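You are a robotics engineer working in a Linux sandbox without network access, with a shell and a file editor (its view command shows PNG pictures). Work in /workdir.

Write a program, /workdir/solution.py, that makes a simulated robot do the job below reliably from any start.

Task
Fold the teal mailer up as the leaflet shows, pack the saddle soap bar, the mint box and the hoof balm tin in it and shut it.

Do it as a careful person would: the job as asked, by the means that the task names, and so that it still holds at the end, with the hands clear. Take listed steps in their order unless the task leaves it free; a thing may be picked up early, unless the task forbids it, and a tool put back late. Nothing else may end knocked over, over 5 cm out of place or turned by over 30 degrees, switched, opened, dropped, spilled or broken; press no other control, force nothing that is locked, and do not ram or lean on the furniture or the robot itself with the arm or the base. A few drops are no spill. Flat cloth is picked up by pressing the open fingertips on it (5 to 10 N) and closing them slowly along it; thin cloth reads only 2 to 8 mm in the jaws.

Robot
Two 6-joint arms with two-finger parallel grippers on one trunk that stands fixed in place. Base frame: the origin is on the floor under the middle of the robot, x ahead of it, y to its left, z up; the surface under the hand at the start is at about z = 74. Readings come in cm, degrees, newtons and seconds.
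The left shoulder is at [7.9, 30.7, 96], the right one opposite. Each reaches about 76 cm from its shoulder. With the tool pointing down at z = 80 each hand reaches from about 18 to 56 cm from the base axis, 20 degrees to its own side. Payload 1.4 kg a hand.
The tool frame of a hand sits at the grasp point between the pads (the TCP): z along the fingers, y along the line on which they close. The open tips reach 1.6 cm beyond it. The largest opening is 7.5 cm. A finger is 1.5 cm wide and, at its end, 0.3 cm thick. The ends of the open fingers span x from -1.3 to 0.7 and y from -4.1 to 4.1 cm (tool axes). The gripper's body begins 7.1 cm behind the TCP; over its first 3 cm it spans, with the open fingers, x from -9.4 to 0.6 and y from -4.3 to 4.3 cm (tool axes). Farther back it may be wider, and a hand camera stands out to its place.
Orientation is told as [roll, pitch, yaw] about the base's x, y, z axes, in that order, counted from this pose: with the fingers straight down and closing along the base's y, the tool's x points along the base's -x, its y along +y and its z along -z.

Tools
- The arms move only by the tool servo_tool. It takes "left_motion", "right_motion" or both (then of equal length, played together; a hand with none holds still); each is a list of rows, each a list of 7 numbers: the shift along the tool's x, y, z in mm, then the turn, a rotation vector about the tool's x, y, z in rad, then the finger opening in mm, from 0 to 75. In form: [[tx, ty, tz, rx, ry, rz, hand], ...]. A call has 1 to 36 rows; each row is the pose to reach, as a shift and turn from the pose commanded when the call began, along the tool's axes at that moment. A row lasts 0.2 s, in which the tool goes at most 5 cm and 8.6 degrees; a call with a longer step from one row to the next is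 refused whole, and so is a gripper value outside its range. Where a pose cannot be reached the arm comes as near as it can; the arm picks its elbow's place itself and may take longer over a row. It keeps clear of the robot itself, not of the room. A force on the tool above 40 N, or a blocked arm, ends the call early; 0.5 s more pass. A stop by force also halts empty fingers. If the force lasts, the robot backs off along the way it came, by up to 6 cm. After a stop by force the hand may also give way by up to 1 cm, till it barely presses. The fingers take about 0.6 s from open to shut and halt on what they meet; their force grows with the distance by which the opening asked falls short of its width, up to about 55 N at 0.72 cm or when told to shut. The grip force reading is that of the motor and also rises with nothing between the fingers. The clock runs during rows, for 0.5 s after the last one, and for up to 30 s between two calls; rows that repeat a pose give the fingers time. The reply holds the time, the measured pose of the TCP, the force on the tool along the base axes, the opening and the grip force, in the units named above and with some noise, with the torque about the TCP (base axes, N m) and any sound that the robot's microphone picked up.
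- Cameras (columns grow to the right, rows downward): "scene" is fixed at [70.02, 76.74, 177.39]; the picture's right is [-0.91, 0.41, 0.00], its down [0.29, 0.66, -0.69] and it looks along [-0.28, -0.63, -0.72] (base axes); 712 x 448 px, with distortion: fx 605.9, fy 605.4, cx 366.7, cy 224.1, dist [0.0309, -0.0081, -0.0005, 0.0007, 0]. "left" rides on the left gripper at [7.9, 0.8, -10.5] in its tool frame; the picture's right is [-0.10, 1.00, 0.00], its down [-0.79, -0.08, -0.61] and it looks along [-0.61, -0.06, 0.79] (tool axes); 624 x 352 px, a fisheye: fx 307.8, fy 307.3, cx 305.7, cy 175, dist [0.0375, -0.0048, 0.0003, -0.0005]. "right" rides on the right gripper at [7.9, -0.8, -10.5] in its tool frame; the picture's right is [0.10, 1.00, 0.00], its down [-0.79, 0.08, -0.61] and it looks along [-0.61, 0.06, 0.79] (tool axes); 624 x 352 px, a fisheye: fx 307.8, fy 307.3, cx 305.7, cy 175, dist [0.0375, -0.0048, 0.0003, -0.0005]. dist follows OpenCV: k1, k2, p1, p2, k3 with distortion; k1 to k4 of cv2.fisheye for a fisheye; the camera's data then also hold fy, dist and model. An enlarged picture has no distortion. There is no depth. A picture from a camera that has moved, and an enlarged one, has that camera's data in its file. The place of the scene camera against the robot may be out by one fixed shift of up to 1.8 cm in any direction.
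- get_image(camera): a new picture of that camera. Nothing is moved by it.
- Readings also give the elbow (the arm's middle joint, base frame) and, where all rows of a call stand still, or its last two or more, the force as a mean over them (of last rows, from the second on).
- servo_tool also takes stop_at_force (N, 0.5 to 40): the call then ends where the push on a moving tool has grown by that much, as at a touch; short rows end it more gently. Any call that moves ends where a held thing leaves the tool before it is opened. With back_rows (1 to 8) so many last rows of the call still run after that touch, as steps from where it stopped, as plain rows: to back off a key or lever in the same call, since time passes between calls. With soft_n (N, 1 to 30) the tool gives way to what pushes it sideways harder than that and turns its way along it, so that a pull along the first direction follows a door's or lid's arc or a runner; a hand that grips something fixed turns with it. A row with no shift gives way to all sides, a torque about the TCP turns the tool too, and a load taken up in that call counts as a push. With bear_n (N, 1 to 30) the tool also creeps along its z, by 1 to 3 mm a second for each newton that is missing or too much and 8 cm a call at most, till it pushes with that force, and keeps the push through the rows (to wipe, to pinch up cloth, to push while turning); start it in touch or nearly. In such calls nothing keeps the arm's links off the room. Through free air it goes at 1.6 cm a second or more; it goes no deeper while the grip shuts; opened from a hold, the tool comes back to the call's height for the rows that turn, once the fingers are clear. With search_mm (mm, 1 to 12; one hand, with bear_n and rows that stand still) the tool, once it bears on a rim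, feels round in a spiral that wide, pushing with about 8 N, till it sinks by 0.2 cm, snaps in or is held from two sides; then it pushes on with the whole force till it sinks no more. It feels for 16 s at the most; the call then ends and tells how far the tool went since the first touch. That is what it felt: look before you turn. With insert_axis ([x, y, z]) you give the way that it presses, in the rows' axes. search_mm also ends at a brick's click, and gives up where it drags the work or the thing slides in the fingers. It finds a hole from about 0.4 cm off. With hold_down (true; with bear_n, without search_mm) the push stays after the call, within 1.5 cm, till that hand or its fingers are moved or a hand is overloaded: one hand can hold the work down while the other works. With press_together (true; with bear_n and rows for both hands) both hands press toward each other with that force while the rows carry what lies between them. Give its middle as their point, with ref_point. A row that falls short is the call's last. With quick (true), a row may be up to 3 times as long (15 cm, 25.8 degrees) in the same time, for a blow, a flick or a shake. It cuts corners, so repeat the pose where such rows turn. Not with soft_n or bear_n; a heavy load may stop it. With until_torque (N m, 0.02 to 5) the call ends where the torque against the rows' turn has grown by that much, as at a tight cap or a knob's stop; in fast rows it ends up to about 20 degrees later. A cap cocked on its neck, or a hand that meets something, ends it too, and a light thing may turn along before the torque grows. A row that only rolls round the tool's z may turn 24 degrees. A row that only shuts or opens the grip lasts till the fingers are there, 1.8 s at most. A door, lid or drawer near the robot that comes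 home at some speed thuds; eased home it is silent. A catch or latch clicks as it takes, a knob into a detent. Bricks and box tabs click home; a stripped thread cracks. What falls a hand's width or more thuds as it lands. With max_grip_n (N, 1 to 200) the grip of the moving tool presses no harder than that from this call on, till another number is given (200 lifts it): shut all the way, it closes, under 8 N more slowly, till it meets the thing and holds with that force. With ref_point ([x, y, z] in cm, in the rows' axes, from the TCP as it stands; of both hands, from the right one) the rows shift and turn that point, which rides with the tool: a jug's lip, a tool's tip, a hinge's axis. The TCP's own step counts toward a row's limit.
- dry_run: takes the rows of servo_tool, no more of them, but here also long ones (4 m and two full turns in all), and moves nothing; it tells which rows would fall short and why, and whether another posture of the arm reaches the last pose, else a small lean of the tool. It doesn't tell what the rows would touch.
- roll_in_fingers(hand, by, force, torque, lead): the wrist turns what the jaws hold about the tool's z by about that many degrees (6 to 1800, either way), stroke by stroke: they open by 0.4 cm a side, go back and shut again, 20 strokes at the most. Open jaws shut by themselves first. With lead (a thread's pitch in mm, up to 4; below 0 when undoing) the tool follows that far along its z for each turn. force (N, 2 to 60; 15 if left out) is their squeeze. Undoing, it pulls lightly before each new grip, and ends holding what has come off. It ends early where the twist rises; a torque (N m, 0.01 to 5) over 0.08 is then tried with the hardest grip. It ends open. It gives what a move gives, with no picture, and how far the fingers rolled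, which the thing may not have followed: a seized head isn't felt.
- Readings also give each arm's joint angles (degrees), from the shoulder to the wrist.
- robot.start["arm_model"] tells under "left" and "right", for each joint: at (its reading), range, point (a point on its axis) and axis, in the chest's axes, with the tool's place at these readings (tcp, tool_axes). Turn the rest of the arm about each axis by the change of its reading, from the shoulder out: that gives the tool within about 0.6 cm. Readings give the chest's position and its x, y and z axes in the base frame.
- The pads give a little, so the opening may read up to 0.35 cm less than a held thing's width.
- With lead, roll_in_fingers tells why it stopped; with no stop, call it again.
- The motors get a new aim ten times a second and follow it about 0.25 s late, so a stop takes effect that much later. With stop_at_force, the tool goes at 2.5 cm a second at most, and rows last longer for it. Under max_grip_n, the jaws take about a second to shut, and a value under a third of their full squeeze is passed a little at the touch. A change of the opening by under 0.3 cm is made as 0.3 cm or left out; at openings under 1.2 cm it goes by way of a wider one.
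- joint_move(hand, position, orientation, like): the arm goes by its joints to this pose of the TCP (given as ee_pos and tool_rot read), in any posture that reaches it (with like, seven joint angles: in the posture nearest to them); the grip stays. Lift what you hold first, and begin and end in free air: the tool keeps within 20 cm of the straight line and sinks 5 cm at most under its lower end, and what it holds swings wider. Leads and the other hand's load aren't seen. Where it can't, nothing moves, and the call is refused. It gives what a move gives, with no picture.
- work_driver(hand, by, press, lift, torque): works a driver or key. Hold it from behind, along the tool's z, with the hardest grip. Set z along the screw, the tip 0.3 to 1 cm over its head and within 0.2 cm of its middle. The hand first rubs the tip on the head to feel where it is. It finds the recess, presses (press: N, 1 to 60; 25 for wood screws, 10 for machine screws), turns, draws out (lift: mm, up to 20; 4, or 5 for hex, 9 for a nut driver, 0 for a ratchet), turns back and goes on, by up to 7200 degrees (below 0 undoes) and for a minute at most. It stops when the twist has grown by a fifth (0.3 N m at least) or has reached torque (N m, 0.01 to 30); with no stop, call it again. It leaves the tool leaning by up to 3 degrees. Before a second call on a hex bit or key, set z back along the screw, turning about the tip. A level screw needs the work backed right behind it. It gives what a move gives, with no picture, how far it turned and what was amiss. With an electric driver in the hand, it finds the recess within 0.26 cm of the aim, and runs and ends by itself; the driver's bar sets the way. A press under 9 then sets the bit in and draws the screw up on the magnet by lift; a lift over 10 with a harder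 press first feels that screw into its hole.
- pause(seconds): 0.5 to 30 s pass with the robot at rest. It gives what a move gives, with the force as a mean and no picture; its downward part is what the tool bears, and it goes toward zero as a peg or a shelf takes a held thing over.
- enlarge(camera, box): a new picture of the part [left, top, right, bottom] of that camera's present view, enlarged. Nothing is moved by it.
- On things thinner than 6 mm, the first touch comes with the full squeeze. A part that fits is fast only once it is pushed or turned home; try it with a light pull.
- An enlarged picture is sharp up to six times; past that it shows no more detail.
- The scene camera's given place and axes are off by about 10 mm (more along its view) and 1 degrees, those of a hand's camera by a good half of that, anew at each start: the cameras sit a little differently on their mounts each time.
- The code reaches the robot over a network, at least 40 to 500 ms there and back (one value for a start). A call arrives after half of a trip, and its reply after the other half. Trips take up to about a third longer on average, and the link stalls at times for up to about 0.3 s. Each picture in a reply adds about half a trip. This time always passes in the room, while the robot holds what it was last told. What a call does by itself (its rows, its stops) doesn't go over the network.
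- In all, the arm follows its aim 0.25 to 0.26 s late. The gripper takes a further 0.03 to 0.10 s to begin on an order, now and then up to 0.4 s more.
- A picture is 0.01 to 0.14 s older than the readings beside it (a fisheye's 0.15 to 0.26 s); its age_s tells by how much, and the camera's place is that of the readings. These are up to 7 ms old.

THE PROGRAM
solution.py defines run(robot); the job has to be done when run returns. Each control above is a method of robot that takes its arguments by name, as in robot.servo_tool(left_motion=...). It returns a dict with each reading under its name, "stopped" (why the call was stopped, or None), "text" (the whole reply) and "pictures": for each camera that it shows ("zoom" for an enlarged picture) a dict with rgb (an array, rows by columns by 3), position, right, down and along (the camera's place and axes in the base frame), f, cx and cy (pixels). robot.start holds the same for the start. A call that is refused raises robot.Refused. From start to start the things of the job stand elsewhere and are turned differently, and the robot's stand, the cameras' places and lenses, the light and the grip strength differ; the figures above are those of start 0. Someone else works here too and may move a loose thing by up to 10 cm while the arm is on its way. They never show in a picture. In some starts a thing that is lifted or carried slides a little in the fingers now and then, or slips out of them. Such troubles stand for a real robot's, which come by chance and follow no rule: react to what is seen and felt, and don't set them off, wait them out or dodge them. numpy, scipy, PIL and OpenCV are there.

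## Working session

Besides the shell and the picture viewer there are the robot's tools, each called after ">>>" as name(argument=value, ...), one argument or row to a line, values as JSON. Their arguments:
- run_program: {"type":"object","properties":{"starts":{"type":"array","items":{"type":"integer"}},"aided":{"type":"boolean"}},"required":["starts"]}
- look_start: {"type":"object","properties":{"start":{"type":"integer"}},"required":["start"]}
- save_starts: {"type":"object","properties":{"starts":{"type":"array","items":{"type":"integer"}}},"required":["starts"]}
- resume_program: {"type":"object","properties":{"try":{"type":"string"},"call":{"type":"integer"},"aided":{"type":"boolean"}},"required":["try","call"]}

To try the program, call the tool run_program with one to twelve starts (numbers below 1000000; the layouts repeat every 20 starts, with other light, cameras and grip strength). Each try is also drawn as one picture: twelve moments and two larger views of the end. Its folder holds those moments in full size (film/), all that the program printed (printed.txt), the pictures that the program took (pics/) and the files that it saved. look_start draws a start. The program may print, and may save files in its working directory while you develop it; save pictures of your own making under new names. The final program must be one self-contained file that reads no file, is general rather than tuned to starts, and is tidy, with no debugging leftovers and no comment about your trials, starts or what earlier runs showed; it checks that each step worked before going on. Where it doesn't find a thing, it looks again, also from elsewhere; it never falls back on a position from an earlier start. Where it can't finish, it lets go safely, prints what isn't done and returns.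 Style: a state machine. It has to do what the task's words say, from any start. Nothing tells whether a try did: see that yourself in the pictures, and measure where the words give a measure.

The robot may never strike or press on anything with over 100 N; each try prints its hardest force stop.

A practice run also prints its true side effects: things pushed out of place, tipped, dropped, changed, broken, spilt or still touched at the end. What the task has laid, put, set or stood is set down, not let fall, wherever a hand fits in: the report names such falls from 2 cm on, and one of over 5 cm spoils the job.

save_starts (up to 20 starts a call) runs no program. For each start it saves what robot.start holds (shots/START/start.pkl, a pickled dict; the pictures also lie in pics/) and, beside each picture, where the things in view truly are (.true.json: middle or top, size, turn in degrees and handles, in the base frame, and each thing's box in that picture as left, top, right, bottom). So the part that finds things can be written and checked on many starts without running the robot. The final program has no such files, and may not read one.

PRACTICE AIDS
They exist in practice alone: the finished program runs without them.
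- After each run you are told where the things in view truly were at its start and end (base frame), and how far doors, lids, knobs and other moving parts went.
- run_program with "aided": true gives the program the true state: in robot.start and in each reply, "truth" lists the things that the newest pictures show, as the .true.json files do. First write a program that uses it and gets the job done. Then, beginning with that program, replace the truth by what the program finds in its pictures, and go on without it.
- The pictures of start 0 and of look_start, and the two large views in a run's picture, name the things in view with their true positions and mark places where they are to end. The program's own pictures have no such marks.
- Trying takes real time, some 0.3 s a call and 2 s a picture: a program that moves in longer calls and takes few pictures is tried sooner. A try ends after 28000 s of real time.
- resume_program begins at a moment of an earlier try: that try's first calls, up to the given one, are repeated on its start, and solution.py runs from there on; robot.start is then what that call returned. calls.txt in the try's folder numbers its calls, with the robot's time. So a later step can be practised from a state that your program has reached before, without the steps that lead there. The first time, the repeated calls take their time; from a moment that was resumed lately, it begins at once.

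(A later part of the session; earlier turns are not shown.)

```bash
cd /workdir; cat src/d_moves.py
```

```text
# ---------------------------------------------------------------- strokes

NO_PUSH = np.zeros(3)
OUTER_PAD = vec(0, -3.75, 1.6)
CORNER = vec(0.7, 0, 1.6)
SQUARE = Mailer({'x': 38.5, 'y': 0, 'yaw': -90})
STRADDLE = tool(90, (-30, 0))
HELD_SLOPE = 80     # of the lid while a hand holds it
HALF_ROLLED = 55    # degrees of curl in a side wall
SET_TIME = 7        # s for which a crease is held bent, so that it springs back less


def swing(out, up, angle):
    """A flap's direction and its normal, once it is turned by angle from out toward up."""
    return cosd(angle) * out + sind(angle) * up, cosd(angle) * up - sind(angle) * out


def steps(first, last, step):
    return np.linspace(first, last, 1 + int(np.ceil(abs(last - first) / step)))


class Moves:
    """The strokes that fold the card. Their poses are told in the mailer's frame as for the right hand,
    by the place of the tool's point that does the work, and are mirrored for the left hand."""

    def __init__(self, rig, mailer):
        self.rig, self.mailer = rig, mailer

    def placed(self, hand, pose, mailer=None):
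        mailer, side = mailer or self.mailer, SIDE[hand]
        mirror, at = vec(side, 1, 1), pose.at * vec(1, side, 1)
        R = mailer.R @ (mirror[:, None] * pose.R * vec(1, side, 1))
        return Pose(mailer.world(mirror * pose.tip) - R @ (at - TIP), R, pose.gap, mailer.R @ (mirror * pose.push), at)

    def go(self, hand, *poses, **options):
        self.rig.move({hand: [self.placed(hand, pose) for pose in poses]}, **options)

    def where(self, hand):
        pose = self.rig.at(hand)
        return self.mailer.local(pose.tip + pose.R @ (self.rig.hands[hand].pose.at - TIP)) * vec(SIDE[hand], 1, 1)

    def shut(self, hand, force=200):
        """Shuts the jaws where they are and gives the width that they hold."""
        self.rig.move({hand: [self.rig.hands[hand].pose._replace(gap=0)]}, speed=4, rest=3, max_grip_n=force)
        return self.rig.at(hand).gap

    def pinch(self, hand, what):
        """Shuts the jaws on one layer of card, once the hand has got to where it was sent."""
        if np.linalg.norm(self.rig.at(hand).tip - self.rig.hands[hand].pose.tip) > 1.8 or not 0.05 < self.shut(hand) < 0.7:
            raise Setback(f'the {what} is not in the fingers')

    def hold(self, hand, x, y, force=22, above=5, lean=(-38, 0), brace=0.0):
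        """Presses the fingertips on card that lies flat; brace is the share that pushes toward the other hand."""
        def pose(z, push=0):
            return Pose(vec(x, y, z), tool(90, lean), 0, -push * vec(brace, 0, 1))

        self.go(hand, pose(above), pose(2))
        self.go(hand, pose(0.5), pose(0.5), pose(0.4, force), speed=0.5, rest=1)

    @staticmethod
    def astride_front(gap, away=0.0, height=3.0, push=0.0):
        return Pose(vec(4, -HALF_DEPTH, height) - away * STRADDLE[:, 2], STRADDLE, gap, -push * EZ)

    def clasp(self, hand, force=18, height=1.8, opening=5.5):
        """Pinches the front wall, which holds it upright, and presses the mailer down by it."""
        self.go(hand, self.astride_front(opening, 9, height))
        self.go(hand, self.astride_front(opening, 0, height), self.astride_front(2, 0, height), speed=1.2)
        self.pinch(hand, 'front wall')
        self.go(hand, self.astride_front(0, 0, height, force), rest=1)

    def tilt(self, hand, angle=5):
        """Rolls the clasped mailer toward this hand, so that its far side flap lifts; gives the pose before."""
        before, turn = self.rig.hands[hand].pose, rot(self.mailer.R[:, 1], SIDE[hand] * angle)
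        pivot = self.mailer.world(SIDE[hand] * HALF_WIDTH * EX)
        self.rig.move({hand: [before._replace(push=NO_PUSH), Pose(pivot + turn @ (before.tip - pivot), turn @ before.R)]},
                      turn=2, rest=1)
        return before

    def unclasp(self, hand):
        pose = self.rig.hands[hand].pose._replace(push=NO_PUSH)
        free = pose._replace(gap=5)
        self.rig.move({hand: [pose, free, free, free._replace(tip=free.tip - 9 * free.R[:, 2])]}, speed=1.5)

    def let_go(self, hand, rise=5):
        pose = self.rig.hands[hand].pose._replace(push=NO_PUSH)
        self.rig.move({hand: [pose, pose._replace(tip=pose.tip + rise * EZ)]})

    def drag(self, goal, spots):
        """Slides the mailer to goal under both hands' fingertips, each on the handiest of the spots on its side."""
        way = [self.mailer.toward(goal, part) for part in np.linspace(0, 1, 5)]

        def press(hand, spot, mailer, z=CARD, force=0, pull=NO_PUSH):
            R = self.placed(hand, Pose(EX, tool(80, (-24, 4))), SQUARE).R
            return Pose(mailer.world(vec(SIDE[hand] * spot[0], spot[1], z)), R, 0, pull - force * EZ)

        def handiness(hand, spot):
            poses = [press(hand, spot, mailer) for mailer in way]
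            return min(self.rig.hands[hand].ease(*poses), 25, *(2 * (-SIDE[hand] * pose.tip[1]) + 10 for pose in poses))

        chosen = {hand: max(spots, key=lambda spot: handiness(hand, spot)) for hand in HANDS}

        def run(*stages, **options):
            self.rig.move({hand: [press(hand, spot, *stage) for stage in stages] for hand, spot in chosen.items()},
                          **options)

        def pulled(hand, spot):
            pull = 3 * unit(press(hand, spot, way[-1]).tip - press(hand, spot, way[0]).tip)
            return [press(hand, spot, mailer, CARD, 5, pull) for mailer in way]

        def lags(mailer):
            return np.array([press(hand, spot, mailer).tip - self.rig.at(hand).tip for hand, spot in chosen.items()]) * vec(1, 1, 0)

        run((way[0], 14), (way[0], 5), (way[0], 2.5), speed=3)
        run((way[0], CARD), (way[0], CARD, 5), speed=0.6, rest=1)
        landing = lags(way[0])
        self.rig.move({hand: pulled(hand, spot) for hand, spot in chosen.items()}, speed=0.7, turn=2, rest=2)
        for _ in range(3):
            left = np.clip(lags(way[-1]) - landing, -1.2, 1.2)
            if np.abs(left).max() > 0.35:
                self.rig.move({hand: [arm.pose._replace(tip=arm.pose.tip + lag)]
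                               for (hand, arm), lag in zip(self.rig.hands.items(), left)}, speed=0.4, rest=2)
        self.mailer = way[-1]
        run((way[-1], CARD), (way[-1], 12), speed=2)

    def drag_by_wall(self, hand, goal):
        """Slides the mailer to goal by its front wall."""
        self.clasp(hand, force=2, height=3, opening=4)
        held = self.rig.hands[hand].pose
        tip, R = self.mailer.local(held.tip), self.mailer.R.T @ held.R
        way = [self.mailer.toward(goal, part) for part in np.linspace(0, 1, 5)]
        self.rig.move({hand: [held._replace(tip=mailer.world(tip), R=mailer.R @ R) for mailer in way]},
                      speed=0.7, turn=2, rest=2)
        self.mailer = way[-1]
        self.unclasp(hand)

    def scoop(self, hand, hinge, length, lean, peak, press=7):
        """Presses a pad against a flat flap's cut edge and carries that edge up along its arc."""
        def pose(place, push=NO_PUSH):
            return Pose(place, tool(0, lean), 3.5, push, TIP - 1.75 * EY)

        def arc(angle):
            push = -press * swing(EX, EZ, angle / 2)[0] + min(angle / 6, 1.5) * EZ
            return pose(hinge + length * swing(EX, EZ, angle)[0], push)

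        landing = hinge + (length + 0.7) * EX
        self.go(hand, pose(landing + 3 * EZ))
        self.go(hand, pose(landing + EZ), pose(landing + 0.2 * EZ), pose(landing + 0.2 * EZ, -3 * EZ),
                speed=0.6, rest=2)
        hinge = hinge + self.where(hand)[2] * EZ
        self.go(hand, pose(arc(0).tip, -2 * EX - 3 * EZ), pose(arc(0).tip, -press * EX - 3 * EZ), arc(0), speed=0.3)
        for angle in steps(16, peak + 26, 5):
            self.go(hand, arc(angle), speed=0.3, rest=1)
            out, _, up = self.where(hand) - hinge
            if up > length * sind(peak) or np.hypot(out, up) < length - 2:
                break
        self.go(hand, pose(arc(peak).tip), pose(landing + 0.7 * EX + up * EZ), speed=1)
        return np.hypot(out, up) > length - 2

    def scoop_wing(self, hand):
        return self.scoop(hand, vec(WING_HINGE, 17.2, 0), WING_END - WING_HINGE, (-10, 15), 24)

    @staticmethod
    def shovel(hinge, angle, push=0.0, x=6.8):
        """The lower pad under the lid, which is raised by angle about the crease at Y = hinge."""
        along, normal = swing(EY, EZ, angle)
        R = rot(EX, angle / 3) @ rot(EZ, -12) @ tool(0, (-70 - min(angle / 6, 5), 0))
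        return Pose(vec(x, hinge, 0.3) + (13.3 - hinge) * along, R, 7.5, push * normal, OUTER_PAD)

    def slide_under_lid(self, hand):
        start, end = self.shovel(0, 0, x=14.5), self.shovel(0, 0, x=6.5)
        self.go(hand, Pose(vec(18, 13, 6), tool(0, (-35, 15)), 7.5), start._replace(tip=start.tip + vec(1, 0, 4)))
        self.go(hand, start, start._replace(push=-EZ), speed=1, rest=1)
        self.go(hand, end._replace(push=-EZ - 2 * EX), speed=0.7, rest=1)

    def tip_base(self, hand):
        """With the front wall held down, raises all the rest and so breaks the front crease."""
        self.go(hand, *(self.shovel(-HALF_DEPTH, angle, min(angle / 4, 2)) for angle in steps(0, 56, 4)),
                speed=1.4, rest=2)
        self.go(hand, *(self.shovel(-HALF_DEPTH, angle) for angle in steps(56, 0, 7)), speed=2.4)

    def raise_back_wall(self, hand):
        self.go(hand, *(self.shovel(HALF_DEPTH, angle, min(angle / 2, 3.5)) for angle in steps(0, 74, 5)),
                speed=0.8, rest=2)
        self.go(hand, *(self.shovel(HALF_DEPTH, angle) for angle in steps(70, 25, 15)),
                self.shovel(HALF_DEPTH, 25, x=17), speed=1.8)

    def bend_back_wall(self, hand, press=15):
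        """Takes the raised lid in the jaws and carries it forward and down, upright as it is. That sets the
        back wall upright and leaves the lid leaning back, out of the way."""
        def pose(wall, lid, gap, push=NO_PUSH, away=0.0):
            R = rot(EX, max(lid, 70) - 90) @ tool(90, (-64, 0))
            foot, up = vec(6.8, HALF_DEPTH, CARD / 2), swing(EY, EZ, wall)[0]
            tip = foot + HEIGHT * up + 3.7 * swing(EY, EZ, lid)[0] + max(gap - CARD, 0) / 2 * R[:, 1] - away * R[:, 2]
            return Pose(foot + 4 * up, R, gap, push, TIP + R.T @ (foot + 4 * up - tip))

        def carry(wall, force):
            return pose(wall, 75, 0, force * swing(EY, EZ, wall + 15)[1])

        start = min(self.mailer['back'] + self.mailer['lid'] / 4, 76) - 16
        self.go(hand, self.shovel(HALF_DEPTH, start, x=17))
        self.go(hand, self.shovel(HALF_DEPTH, start), speed=1.5)
        self.go(hand, *(self.shovel(HALF_DEPTH, angle, 2.5) for angle in steps(start + 6, 76, 6)), speed=1, rest=1)
        self.go(hand, pose(82, 82, 7.5, -EY), pose(82, 82, 2, -EY), speed=1.2, rest=1)
        self.pinch(hand, 'lid')
        self.go(hand, *(carry(wall, 7) for wall in steps(95, 140, 7)), carry(148, press), speed=0.5, rest=1)
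        self.rig.wait(SET_TIME)
        self.go(hand, *(carry(wall, 0) for wall in steps(145, 100, 15)), speed=1)
        self.go(hand, pose(100, 75, 1)._replace(gap=7.5), rest=1)
        self.go(hand, pose(100, 82, 1, away=9)._replace(gap=7.5), speed=2)

    def right_back_wall(self, hand):
        """Pushes the back wall upright again after the ears have tipped it out."""
        def pose(angle, push=0.0, away=0.0):
            along, normal = swing(EY, EZ, angle)
            place = vec(7.5 + away, HALF_DEPTH, CARD / 2) + 4 * along - 0.8 * normal
            return Pose(place, rot(EZ, -8) @ tool(0, (-70, 0)), 0, push * normal)

        start = self.mailer['back'] - 15
        self.go(hand, pose(start, 0, 6.5), pose(start))
        self.go(hand, pose(85, 1), pose(99, 2), speed=0.8, rest=2)
        self.go(hand, pose(70), pose(70, 0, 8), speed=1.5)

    def bend_front_wall(self, hand, press=12):
        """Takes the raised edge on the finger's side, then bends the wall over with the tip till it has set."""
        hinge, rest = vec(3, -HALF_DEPTH, CARD / 2), min(self.mailer['front'], 70)

        def pose(angle, push=5.2):
            along, normal = swing(-EY, EZ, angle)
            if angle < 80:
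                place, push = hinge + (FRONT_END - HALF_DEPTH) * along - vec(0, 0.65, 2), 0.6 * push * EY
            else:
                place = hinge + 4.6 * along - np.interp(angle, (100, 150), (0.5, 0.25)) * normal
                push = push * swing(-EY, EZ, angle - 10)[1]
            return Pose(np.maximum(place, vec(-99, -99, 0.7)), tool(90, (-38, 8)), 0, push)

        first, last = pose(rest, 0), pose(72, 0)
        self.go(hand, first._replace(tip=first.tip + vec(0, -1.2, 2.5)), speed=1.5)
        self.go(hand, first._replace(tip=first.tip - 1.2 * EY), speed=0.5, rest=1)
        self.go(hand, first, *map(pose, steps(rest, 140, 6)), speed=0.7, rest=2)
        self.go(hand, pose(149, press), speed=0.7)
        self.rig.wait(SET_TIME)
        self.go(hand, *(pose(angle, 0) for angle in steps(146, 72, 12)), last._replace(tip=last.tip + 6 * EZ),
                speed=1.2)

    def fold_ear(self, hand, wall):
        """Circles the ear's hinge with the fingertip, low down, where the push tips the wall least."""
        back = 1 if wall == 'back' else -1
        up, inward = swing(back * EY, EZ, self.mailer[wall])
        hinge = vec(EAR_HINGE, back * HALF_DEPTH, CARD / 2) + 2.0 * up
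        rest = min(self.mailer[f'{hand} {wall} ear'], 40)

        def pose(angle, push=0.0, away=0.0):
            along, normal = swing(EX, inward, angle)
            R = rot(EZ, -np.interp(angle, (40, 130), (0, 20 + 20 * back))) @ tool(0, (-61, 0))
            radius = np.interp(angle, (0, 40, 110, 150), (3.2, 2.4, 2.4, 3.1))
            return Pose(hinge + radius * along - 0.6 * normal - away * R[:, 2], R, 0, push * normal)

        behind = pose(rest - 35)
        behind = behind._replace(tip=behind.tip + (min(rest, 0) / 25 - 0.6 - 0.6 * back) * inward)
        self.go(hand, behind._replace(tip=behind.tip - 7 * behind.R[:, 2]))
        self.go(hand, behind, speed=1.5, rest=1)
        self.go(hand, *(pose(angle, np.interp(angle, (30, 110), (0.8, 1.7))) for angle in steps(rest - 10, 160 + 8 * back, 12)),
                speed=0.8)
        self.rig.wait(SET_TIME / 2)
        self.go(hand, *map(pose, steps(150, 65, 20)), pose(65, 0, 8), speed=1.5)

    @staticmethod
    def side_wall(outer, inner, reach):
        """The point on the inner wall's underside at reach from its hinge, and the way into the card there,
        with the outer wall at the angle outer and the inner one at the angle inner to the table."""
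        along, normal = swing(EX, EZ, inner)
        corner = (vec(HALF_WIDTH, 0, CARD / 2) + (TOP_HINGE - HALF_WIDTH) * swing(EX, EZ, outer)[0]
                  + (INNER_HINGE - TOP_HINGE) * swing(EX, EZ, max(0.72 * outer + 0.28 * inner, min(inner - 50, 180)))[0])
        return corner + reach * along - CARD / 2 * normal, normal

    def raise_side(self, hand):
        """Slides the lower finger under the side flap while the other hand tilts the mailer, and stands it up."""
        def pose(outer, inner, push=0.0, away=0.0):
            place, normal = self.side_wall(outer, inner, 2.5)
            R = rot(EY, 68) @ tool(0, (0, 20))
            return Pose(np.maximum(place + vec(away, 0, 0), vec(-99, -99, 0.5)), R, 7.5, push * normal, OUTER_PAD)

        start = pose(0, 0, away=5)
        self.go(hand, start._replace(tip=start.tip + 4 * EZ))
        self.go(hand, start, speed=1.2)
        level = self.tilt(OTHER[hand])
        self.go(hand, pose(0, 0), speed=1, rest=1)
        self.rig.move({OTHER[hand]: [level._replace(push=NO_PUSH), level]})
        self.go(hand, *(pose(angle, 1.1 * angle, min(angle / 10, 1.2)) for angle in steps(5, 90, 8)), speed=1.1, rest=2)
        self.go(hand, pose(90, 120, 1.5), speed=1.1, rest=2)
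        self.go(hand, pose(90, 100), pose(70, 80), pose(45, 55), pose(45, 55, away=5), speed=2)

    def lift_side(self, hand):
        """Sets a side wall that is already half rolled upright, with the outer fingertip."""
        def pose(outer, push=0.0, away=0.0):
            along, normal = swing(EX, EZ, outer)
            R = rot(EY, np.interp(outer, (30, 90), (66, 45))) @ tool(0, (0, 20))
            return Pose(HALF_WIDTH * EX + 4.5 * along - CARD / 2 * normal - away * R[:, 2], R, 6, push * normal, TIP - 3 * EY)

        start = np.clip(self.mailer[f'{hand} outer'] - 20, 12, 65)
        self.go(hand, pose(start, 0, 6))
        self.go(hand, pose(start), speed=1.2, rest=1)
        self.go(hand, *(pose(outer, 1.2) for outer in steps(start + 8, 90, 8)), speed=0.8, rest=2)

    def roll_side(self, hand):
        """One fingertip leads the inner wall over and down while the other holds the outer wall up."""
        def pose(outer, inner, load=1.0, away=0.0):
            place = self.side_wall(outer, inner, np.interp(inner, (130, 170, 215, 240), (2.2, 1.5, 1.5, 2.3)))[0]
            lean = min((270 - inner) / 2, 60)
            gap = (HALF_WIDTH + CARD / 2 - place[0]) / cosd(lean) if inner >= 150 else 3.4
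            push = vec(np.interp(inner, (85, 115, 150, 180), (-1.3, -3.3, -1.8, 0.7)), 0,
                       np.interp(inner, (100, 120, 155, 225, 245), (0, -1.7, -5.5, -6, 0)))
            return Pose(place + away * EX, rot(EY, lean) @ tool(0, (0, 20)), gap, load * push, TIP + gap / 2 * EY)

        if self.curl(hand) > HALF_ROLLED:
            self.lift_side(hand)
            start = min(90 + self.curl(hand), 215)
            self.go(hand, pose(90, start, 0), speed=0.5, turn=4)
        else:
            self.raise_side(hand)
            start = 118
            self.go(hand, pose(48, 60, 0, 4), rest=1)
            self.go(hand, pose(48, 60, 0), pose(70, 85), pose(89, 110), speed=1.2, rest=2)
        self.go(hand, *(pose(90, inner) for inner in steps(start, 235, 8)), speed=0.6, turn=4, rest=1)
        if self.where(hand)[0] > EAR_HINGE - 0.6:
            raise Setback('the inner wall did not roll over')

    def curl(self, hand):
        """The angle by which a side's inner wall is turned against its outer wall."""
        return self.mailer[f'{hand} top'] + self.mailer[f'{hand} inner']

    def pinch_side(self, inner, lean, reach=4.6, squeeze=0.0, press=0.0):
        """The side wall between the fingers, with the inner fingertip low and the outer finger on its ridge."""
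        place, across = self.side_wall(90, inner, reach)[0], swing(EX, EZ, lean)[0]
        ridge = vec(HALF_WIDTH + CARD / 2, 0, HEIGHT + CARD / 2)
        gap = max((ridge - place) @ across, (ridge - place)[0] / cosd(lean))
        return Pose(place + gap / 2 * across, rot(EY, -lean) @ tool(0, (0, 20)), gap - squeeze, -press * EZ)

    def lock_side(self, hand, press=11, lean=16):
        """Lifts the inner wall's tab along the floor as the jaws close, then draws it down into its slot."""
        self.go(hand, self.pinch_side(238, -8, 3), self.pinch_side(240, 5, 4), self.pinch_side(243, lean),
                speed=0.6, turn=4, rest=1)
        self.go(hand, self.pinch_side(250, lean), *(self.pinch_side(inner, lean, squeeze=0.2, press=3) for inner in (258, 270)),
                speed=0.4, rest=2)
        self.go(hand, self.pinch_side(270, 0, squeeze=press / 55, press=press), turn=3, rest=4)

    def seat_tab(self, hand):
        """Comes astride a rolled side wall anew and draws its tab along the floor till it is over the slot."""
        wide = self.pinch_side(270, 10, squeeze=-2.5)
        self.go(hand, wide._replace(tip=wide.tip - 9 * wide.R[:, 2]))
        self.go(hand, wide, speed=1.2, rest=1)
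        self.go(hand, self.pinch_side(270, 10, squeeze=0.3), speed=0.4, rest=4)
        self.go(hand, self.pinch_side(270, 6, squeeze=0.3, press=11), turn=3, rest=4)
        self.unclasp(hand)

    def press_ridge(self, hand):
        """Presses on a rolled side wall, harder step by step, till its tab clicks home."""
        def pose(z, push=0):
            return Pose(vec(8.6, 0, HEIGHT + z), tool(90, (4, 10)), 0, -push * EZ)

        clicks = self.rig.clicks
        self.go(hand, pose(5), rest=1)
        self.go(hand, pose(1), pose(0.3), speed=0.8)
        for push in (6, 12, 17, 22):
            self.go(hand, pose(0.3, push), speed=0.8, rest=3)
            if self.rig.clicks > clicks or self.where(hand)[2] < HEIGHT - 1.2:
                break
        self.let_go(hand)

    def on_lid(self, x, reach, ahead=0.0):
        """The point at reach from the lid's hinge and so far ahead of its inner face."""
        up, inward = swing(EY, EZ, self.mailer['back'] + self.mailer['lid'])
        hinge = vec(x, HALF_DEPTH, CARD / 2) + HEIGHT * swing(EY, EZ, self.mailer['back'])[0]
        return hinge + reach * up + ahead * inward

    def lid_turn(self, more=0.0):
        """The turn from an upright lid to the lid as it leans."""
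        return rot(EX, self.mailer['back'] + self.mailer['lid'] - 90 + more)

    def holding_lid(self, slope, gap=0.0, ahead=0.0, push=0.0, press=0.0, away=0.0):
        """The fingers astride the open lid's side, with the lid at that slope."""
        R = rot(EX, max(slope, HELD_SLOPE) - 90) @ tool(90, (-66, 0))
        along, normal = swing(EY, EZ, slope)
        return Pose(self.on_lid(6.6, 0) + 5.2 * along + ahead * normal - away * R[:, 2], R, gap, push * normal - press * along)

    def clasp_lid(self, hand):
        """Takes the open lid between the fingers from the side and holds it nearly upright."""
        start = min(self.mailer['back'] + self.mailer['lid'], HELD_SLOPE)
        self.go(hand, self.holding_lid(start, 7.5, away=10))
        self.go(hand, self.holding_lid(start, 7.5), speed=1.5)
        self.go(hand, *(self.holding_lid(slope, 4, 1.8, 2.5) for slope in steps(start, HELD_SLOPE + 8, 8)),
                self.holding_lid(HELD_SLOPE, 2), speed=1)
        self.pinch(hand, 'lid')
        self.mailer = self.mailer.but({'lid': HELD_SLOPE - self.mailer['back']})

    def stand_lid(self, hand):
        """Presses the mailer down by the clasped lid and bends that past the upright, so that it stays standing."""
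        self.go(hand, self.holding_lid(HELD_SLOPE, press=6), self.holding_lid(100, push=1, press=6), speed=0.6, turn=4, rest=8)
        self.go(hand, self.holding_lid(88, press=3), self.holding_lid(88), speed=0.8, turn=4)

    def circle(self, hand, pose, hinge, axis, angle, peak, force, **options):
        """Leads a flap round its hinge along pose(angle, push). Each step starts from where the flap is felt
        to be, and the push grows where it lags. Gives the angle that it reached."""
        for _ in range(12):
            goal = min(angle + 30, peak + 4)
            self.go(hand, pose((angle + goal) / 2, force), pose(goal, force), speed=1.2, turn=6, rest=1, **options)
            wanted, found = (np.cross(axis, place - hinge) for place in (pose(goal, force).tip, self.where(hand)))
            lag = np.degrees(np.arctan2(np.cross(found, wanted) @ axis, found @ wanted))
            angle, force = goal - lag, np.clip(force + 0.13 * lag, 1, 13)
            if angle > peak - 5:
                break
        return angle

    def fold_tuck(self, hand, peak):
        """The rear finger's pad leads the tuck flap over, then its tip bends it on and down. The other hand
        holds the lid, which still gives a little."""
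        hinge, slope = self.on_lid(0.5, LID_LENGTH), self.mailer['back'] + self.mailer['lid']

        def pose(angle, push=0.0, behind=0.0, away=0.0):
            along, normal = swing(EY, EZ, slope + angle)
            R = rot(EX, np.clip(slope + angle, 85, 158) - 90) @ tool(90, (-45, 0))
            place = hinge + 3.5 * along - (behind + CARD / 2) * normal + 0.16 * push * normal[1] * EY - away * R[:, 2]
            return Pose(place, R, 4.5, push * normal, CORNER - 2.25 * EY)

        rest = min(self.mailer['tuck'], 70)
        self.go(hand, pose(rest, 0, 2.1, 7))
        self.go(hand, pose(rest, 0, 2.1), speed=1.5, rest=1)
        self.go(hand, pose(rest), *(pose(angle, 5) for angle in steps(rest + 12, 85, 10)), speed=0.5, turn=4)
        self.circle(hand, pose, hinge, EX, 85, peak, 5)
        self.rig.wait(SET_TIME)
        self.go(hand, *map(pose, steps(peak - 10, 82, 15)), pose(82, 0, 1.5), pose(82, 0, 1.5, 7), speed=1.5)

    def fold_wing(self, hand, peak, give, follow=0.0):
        """Circles the wing's hinge with the fingertip. The lid follows forward by so much at first,
        and gives way backward at the end."""
        turn, rest = self.lid_turn(), min(self.mailer[f'{hand} wing'], 50)

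        def pose(angle, push=0.0, away=0.0):
            along, normal = swing(EX, -turn[:, 1], angle)
            R = rot(turn[:, 2], -np.interp(angle, (40, 130), (8, 42))) @ tool(0, (-72, 0))
            hinge = self.on_lid(WING_HINGE, 5.2, np.interp(angle, (rest - 10, rest + 15, 110, 160), (0, follow, follow, -give)))
            place = hinge + np.interp(angle, (45, 80, 105, 135), (4, 3.4, 3.4, 4)) * along - 0.15 * normal
            return Pose(place - away * R[:, 2], R, 0, push * normal, CORNER)

        self.go(hand, pose(rest - 30, away=7))
        self.go(hand, pose(rest - 30), speed=1.5, rest=1)
        self.circle(hand, pose, self.on_lid(WING_HINGE, 5.2, follow), -turn[:, 2], rest - 5, peak, 2.2)
        self.rig.wait(SET_TIME / 2)
        self.go(hand, *map(pose, steps(peak - 10, 65, 20)), pose(65, 0, 8), speed=1.5)

    def ease_wing(self, hand):
        """Closes the jaws loosely round a wing that leans in, and so sets it square: else it would land on the goods."""
        def pose(x, gap, away=0.0):
            R = tool(0, (0, 66))
            return Pose(self.on_lid(x, 5, 3.8) - away * R[:, 2], R, gap)

        self.go(hand, Pose(vec(14, -6, 16), tool(20, (-10, 45)), 4.5), pose(7.5, 4.5, 5))
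        self.go(hand, pose(7.5, 4.5), speed=1.2, rest=1)
        self.go(hand, pose(WING_HINGE + 0.3, 0.9), speed=0.3, rest=3)
        self.go(hand, pose(WING_HINGE + 0.1, 3.5), speed=0.6, rest=1)
        self.go(hand, pose(WING_HINGE + 0.1, 3.5, 5), Pose(vec(14, -6, 16), tool(20, (-10, 45)), 4.5), speed=2)

    @staticmethod
    def on_closing_lid(opening, back_from_edge=0.0):
        """A point on the lid's middle line, with the lid at that angle above the rim."""
        return vec(0.5, HALF_DEPTH, HEIGHT + CARD / 2) + (LID_LENGTH - back_from_edge) * swing(-EY, EZ, opening)[0]

    def opening(self):
        """The lid's angle above the rim."""
        return 180 - self.mailer['back'] - self.mailer['lid']

    def take_lid(self, hand):
        """One fingertip levels the tuck flap, bends it well in with a push toward the lid's hinge,
        and draws the lid over; then the jaws pinch the two."""
        def pose(opening, tuck, gap, push=NO_PUSH, off=0.0):
            opening = min(opening, self.opening())
            along, normal = swing(EY, EZ, 180 - opening + tuck)
            place = self.on_closing_lid(opening) + 3.4 * along - (0.15 + off) * normal
            R = rot(EX, np.interp(opening, (35, 60, 70, 100), (25, 0, 0, 8))) @ tool(90, (-35, 0))
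            return Pose(place, R, gap, push, CORNER + gap / 2 * EY)

        rest, push = self.mailer['tuck'], vec(0, 1, -4.2)
        self.go(hand, pose(180, rest, 6, off=3))
        self.go(hand, pose(180, rest, 6, off=0.8), speed=0.8, rest=1)
        self.go(hand, pose(rest + 18, rest + 12, 6, 0.3 * push), pose(96, 110, 5.5, push), speed=0.4, rest=1)
        self.go(hand, pose(80, 120, 4.8, push), pose(70, 124, 3.7, push), speed=0.4, rest=1)
        self.go(hand, pose(63, 134, 2.8, -4.5 * EZ), speed=0.3, rest=2)

    def pressing_lid(self, opening, force, lean=-8, gap=5):
        """The rear finger on the lid."""
        place = self.on_closing_lid(opening, 3.3) + 0.15 * EZ
        return Pose(place, rot(EX, lean) @ tool(90, (-35, 0)), gap, -force * EZ, CORNER - gap / 2 * EY)

    def lower_lid(self, hand):
        """Carries the pinched tuck flap in behind the front wall, and leaves the lid under the rear finger."""
        def pinch(opening):
            R = rot(EX, 65 - opening) @ tool(90, (-35, 0))
            place = self.on_closing_lid(opening) + 3.15 * swing(EY, EZ, -opening - 23)[0]
            return Pose(place, R, 2.8, -4.5 * EZ, CORNER)

        self.go(hand, *map(pinch, steps(min(self.opening(), 60), 24, 6)), speed=0.4, turn=2.5, rest=1)
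        self.go(hand, self.pressing_lid(23, 4, 36, 3.4), self.pressing_lid(21, 4, 15, 4.5), self.pressing_lid(17, 4),
                speed=0.5, turn=4)

    def press_lid(self, hand, force):
        self.go(hand, self.pressing_lid(8, 5), self.pressing_lid(0, 8), self.pressing_lid(0, force), speed=0.4)
        self.rig.wait(SET_TIME)
        self.let_go(hand)
```

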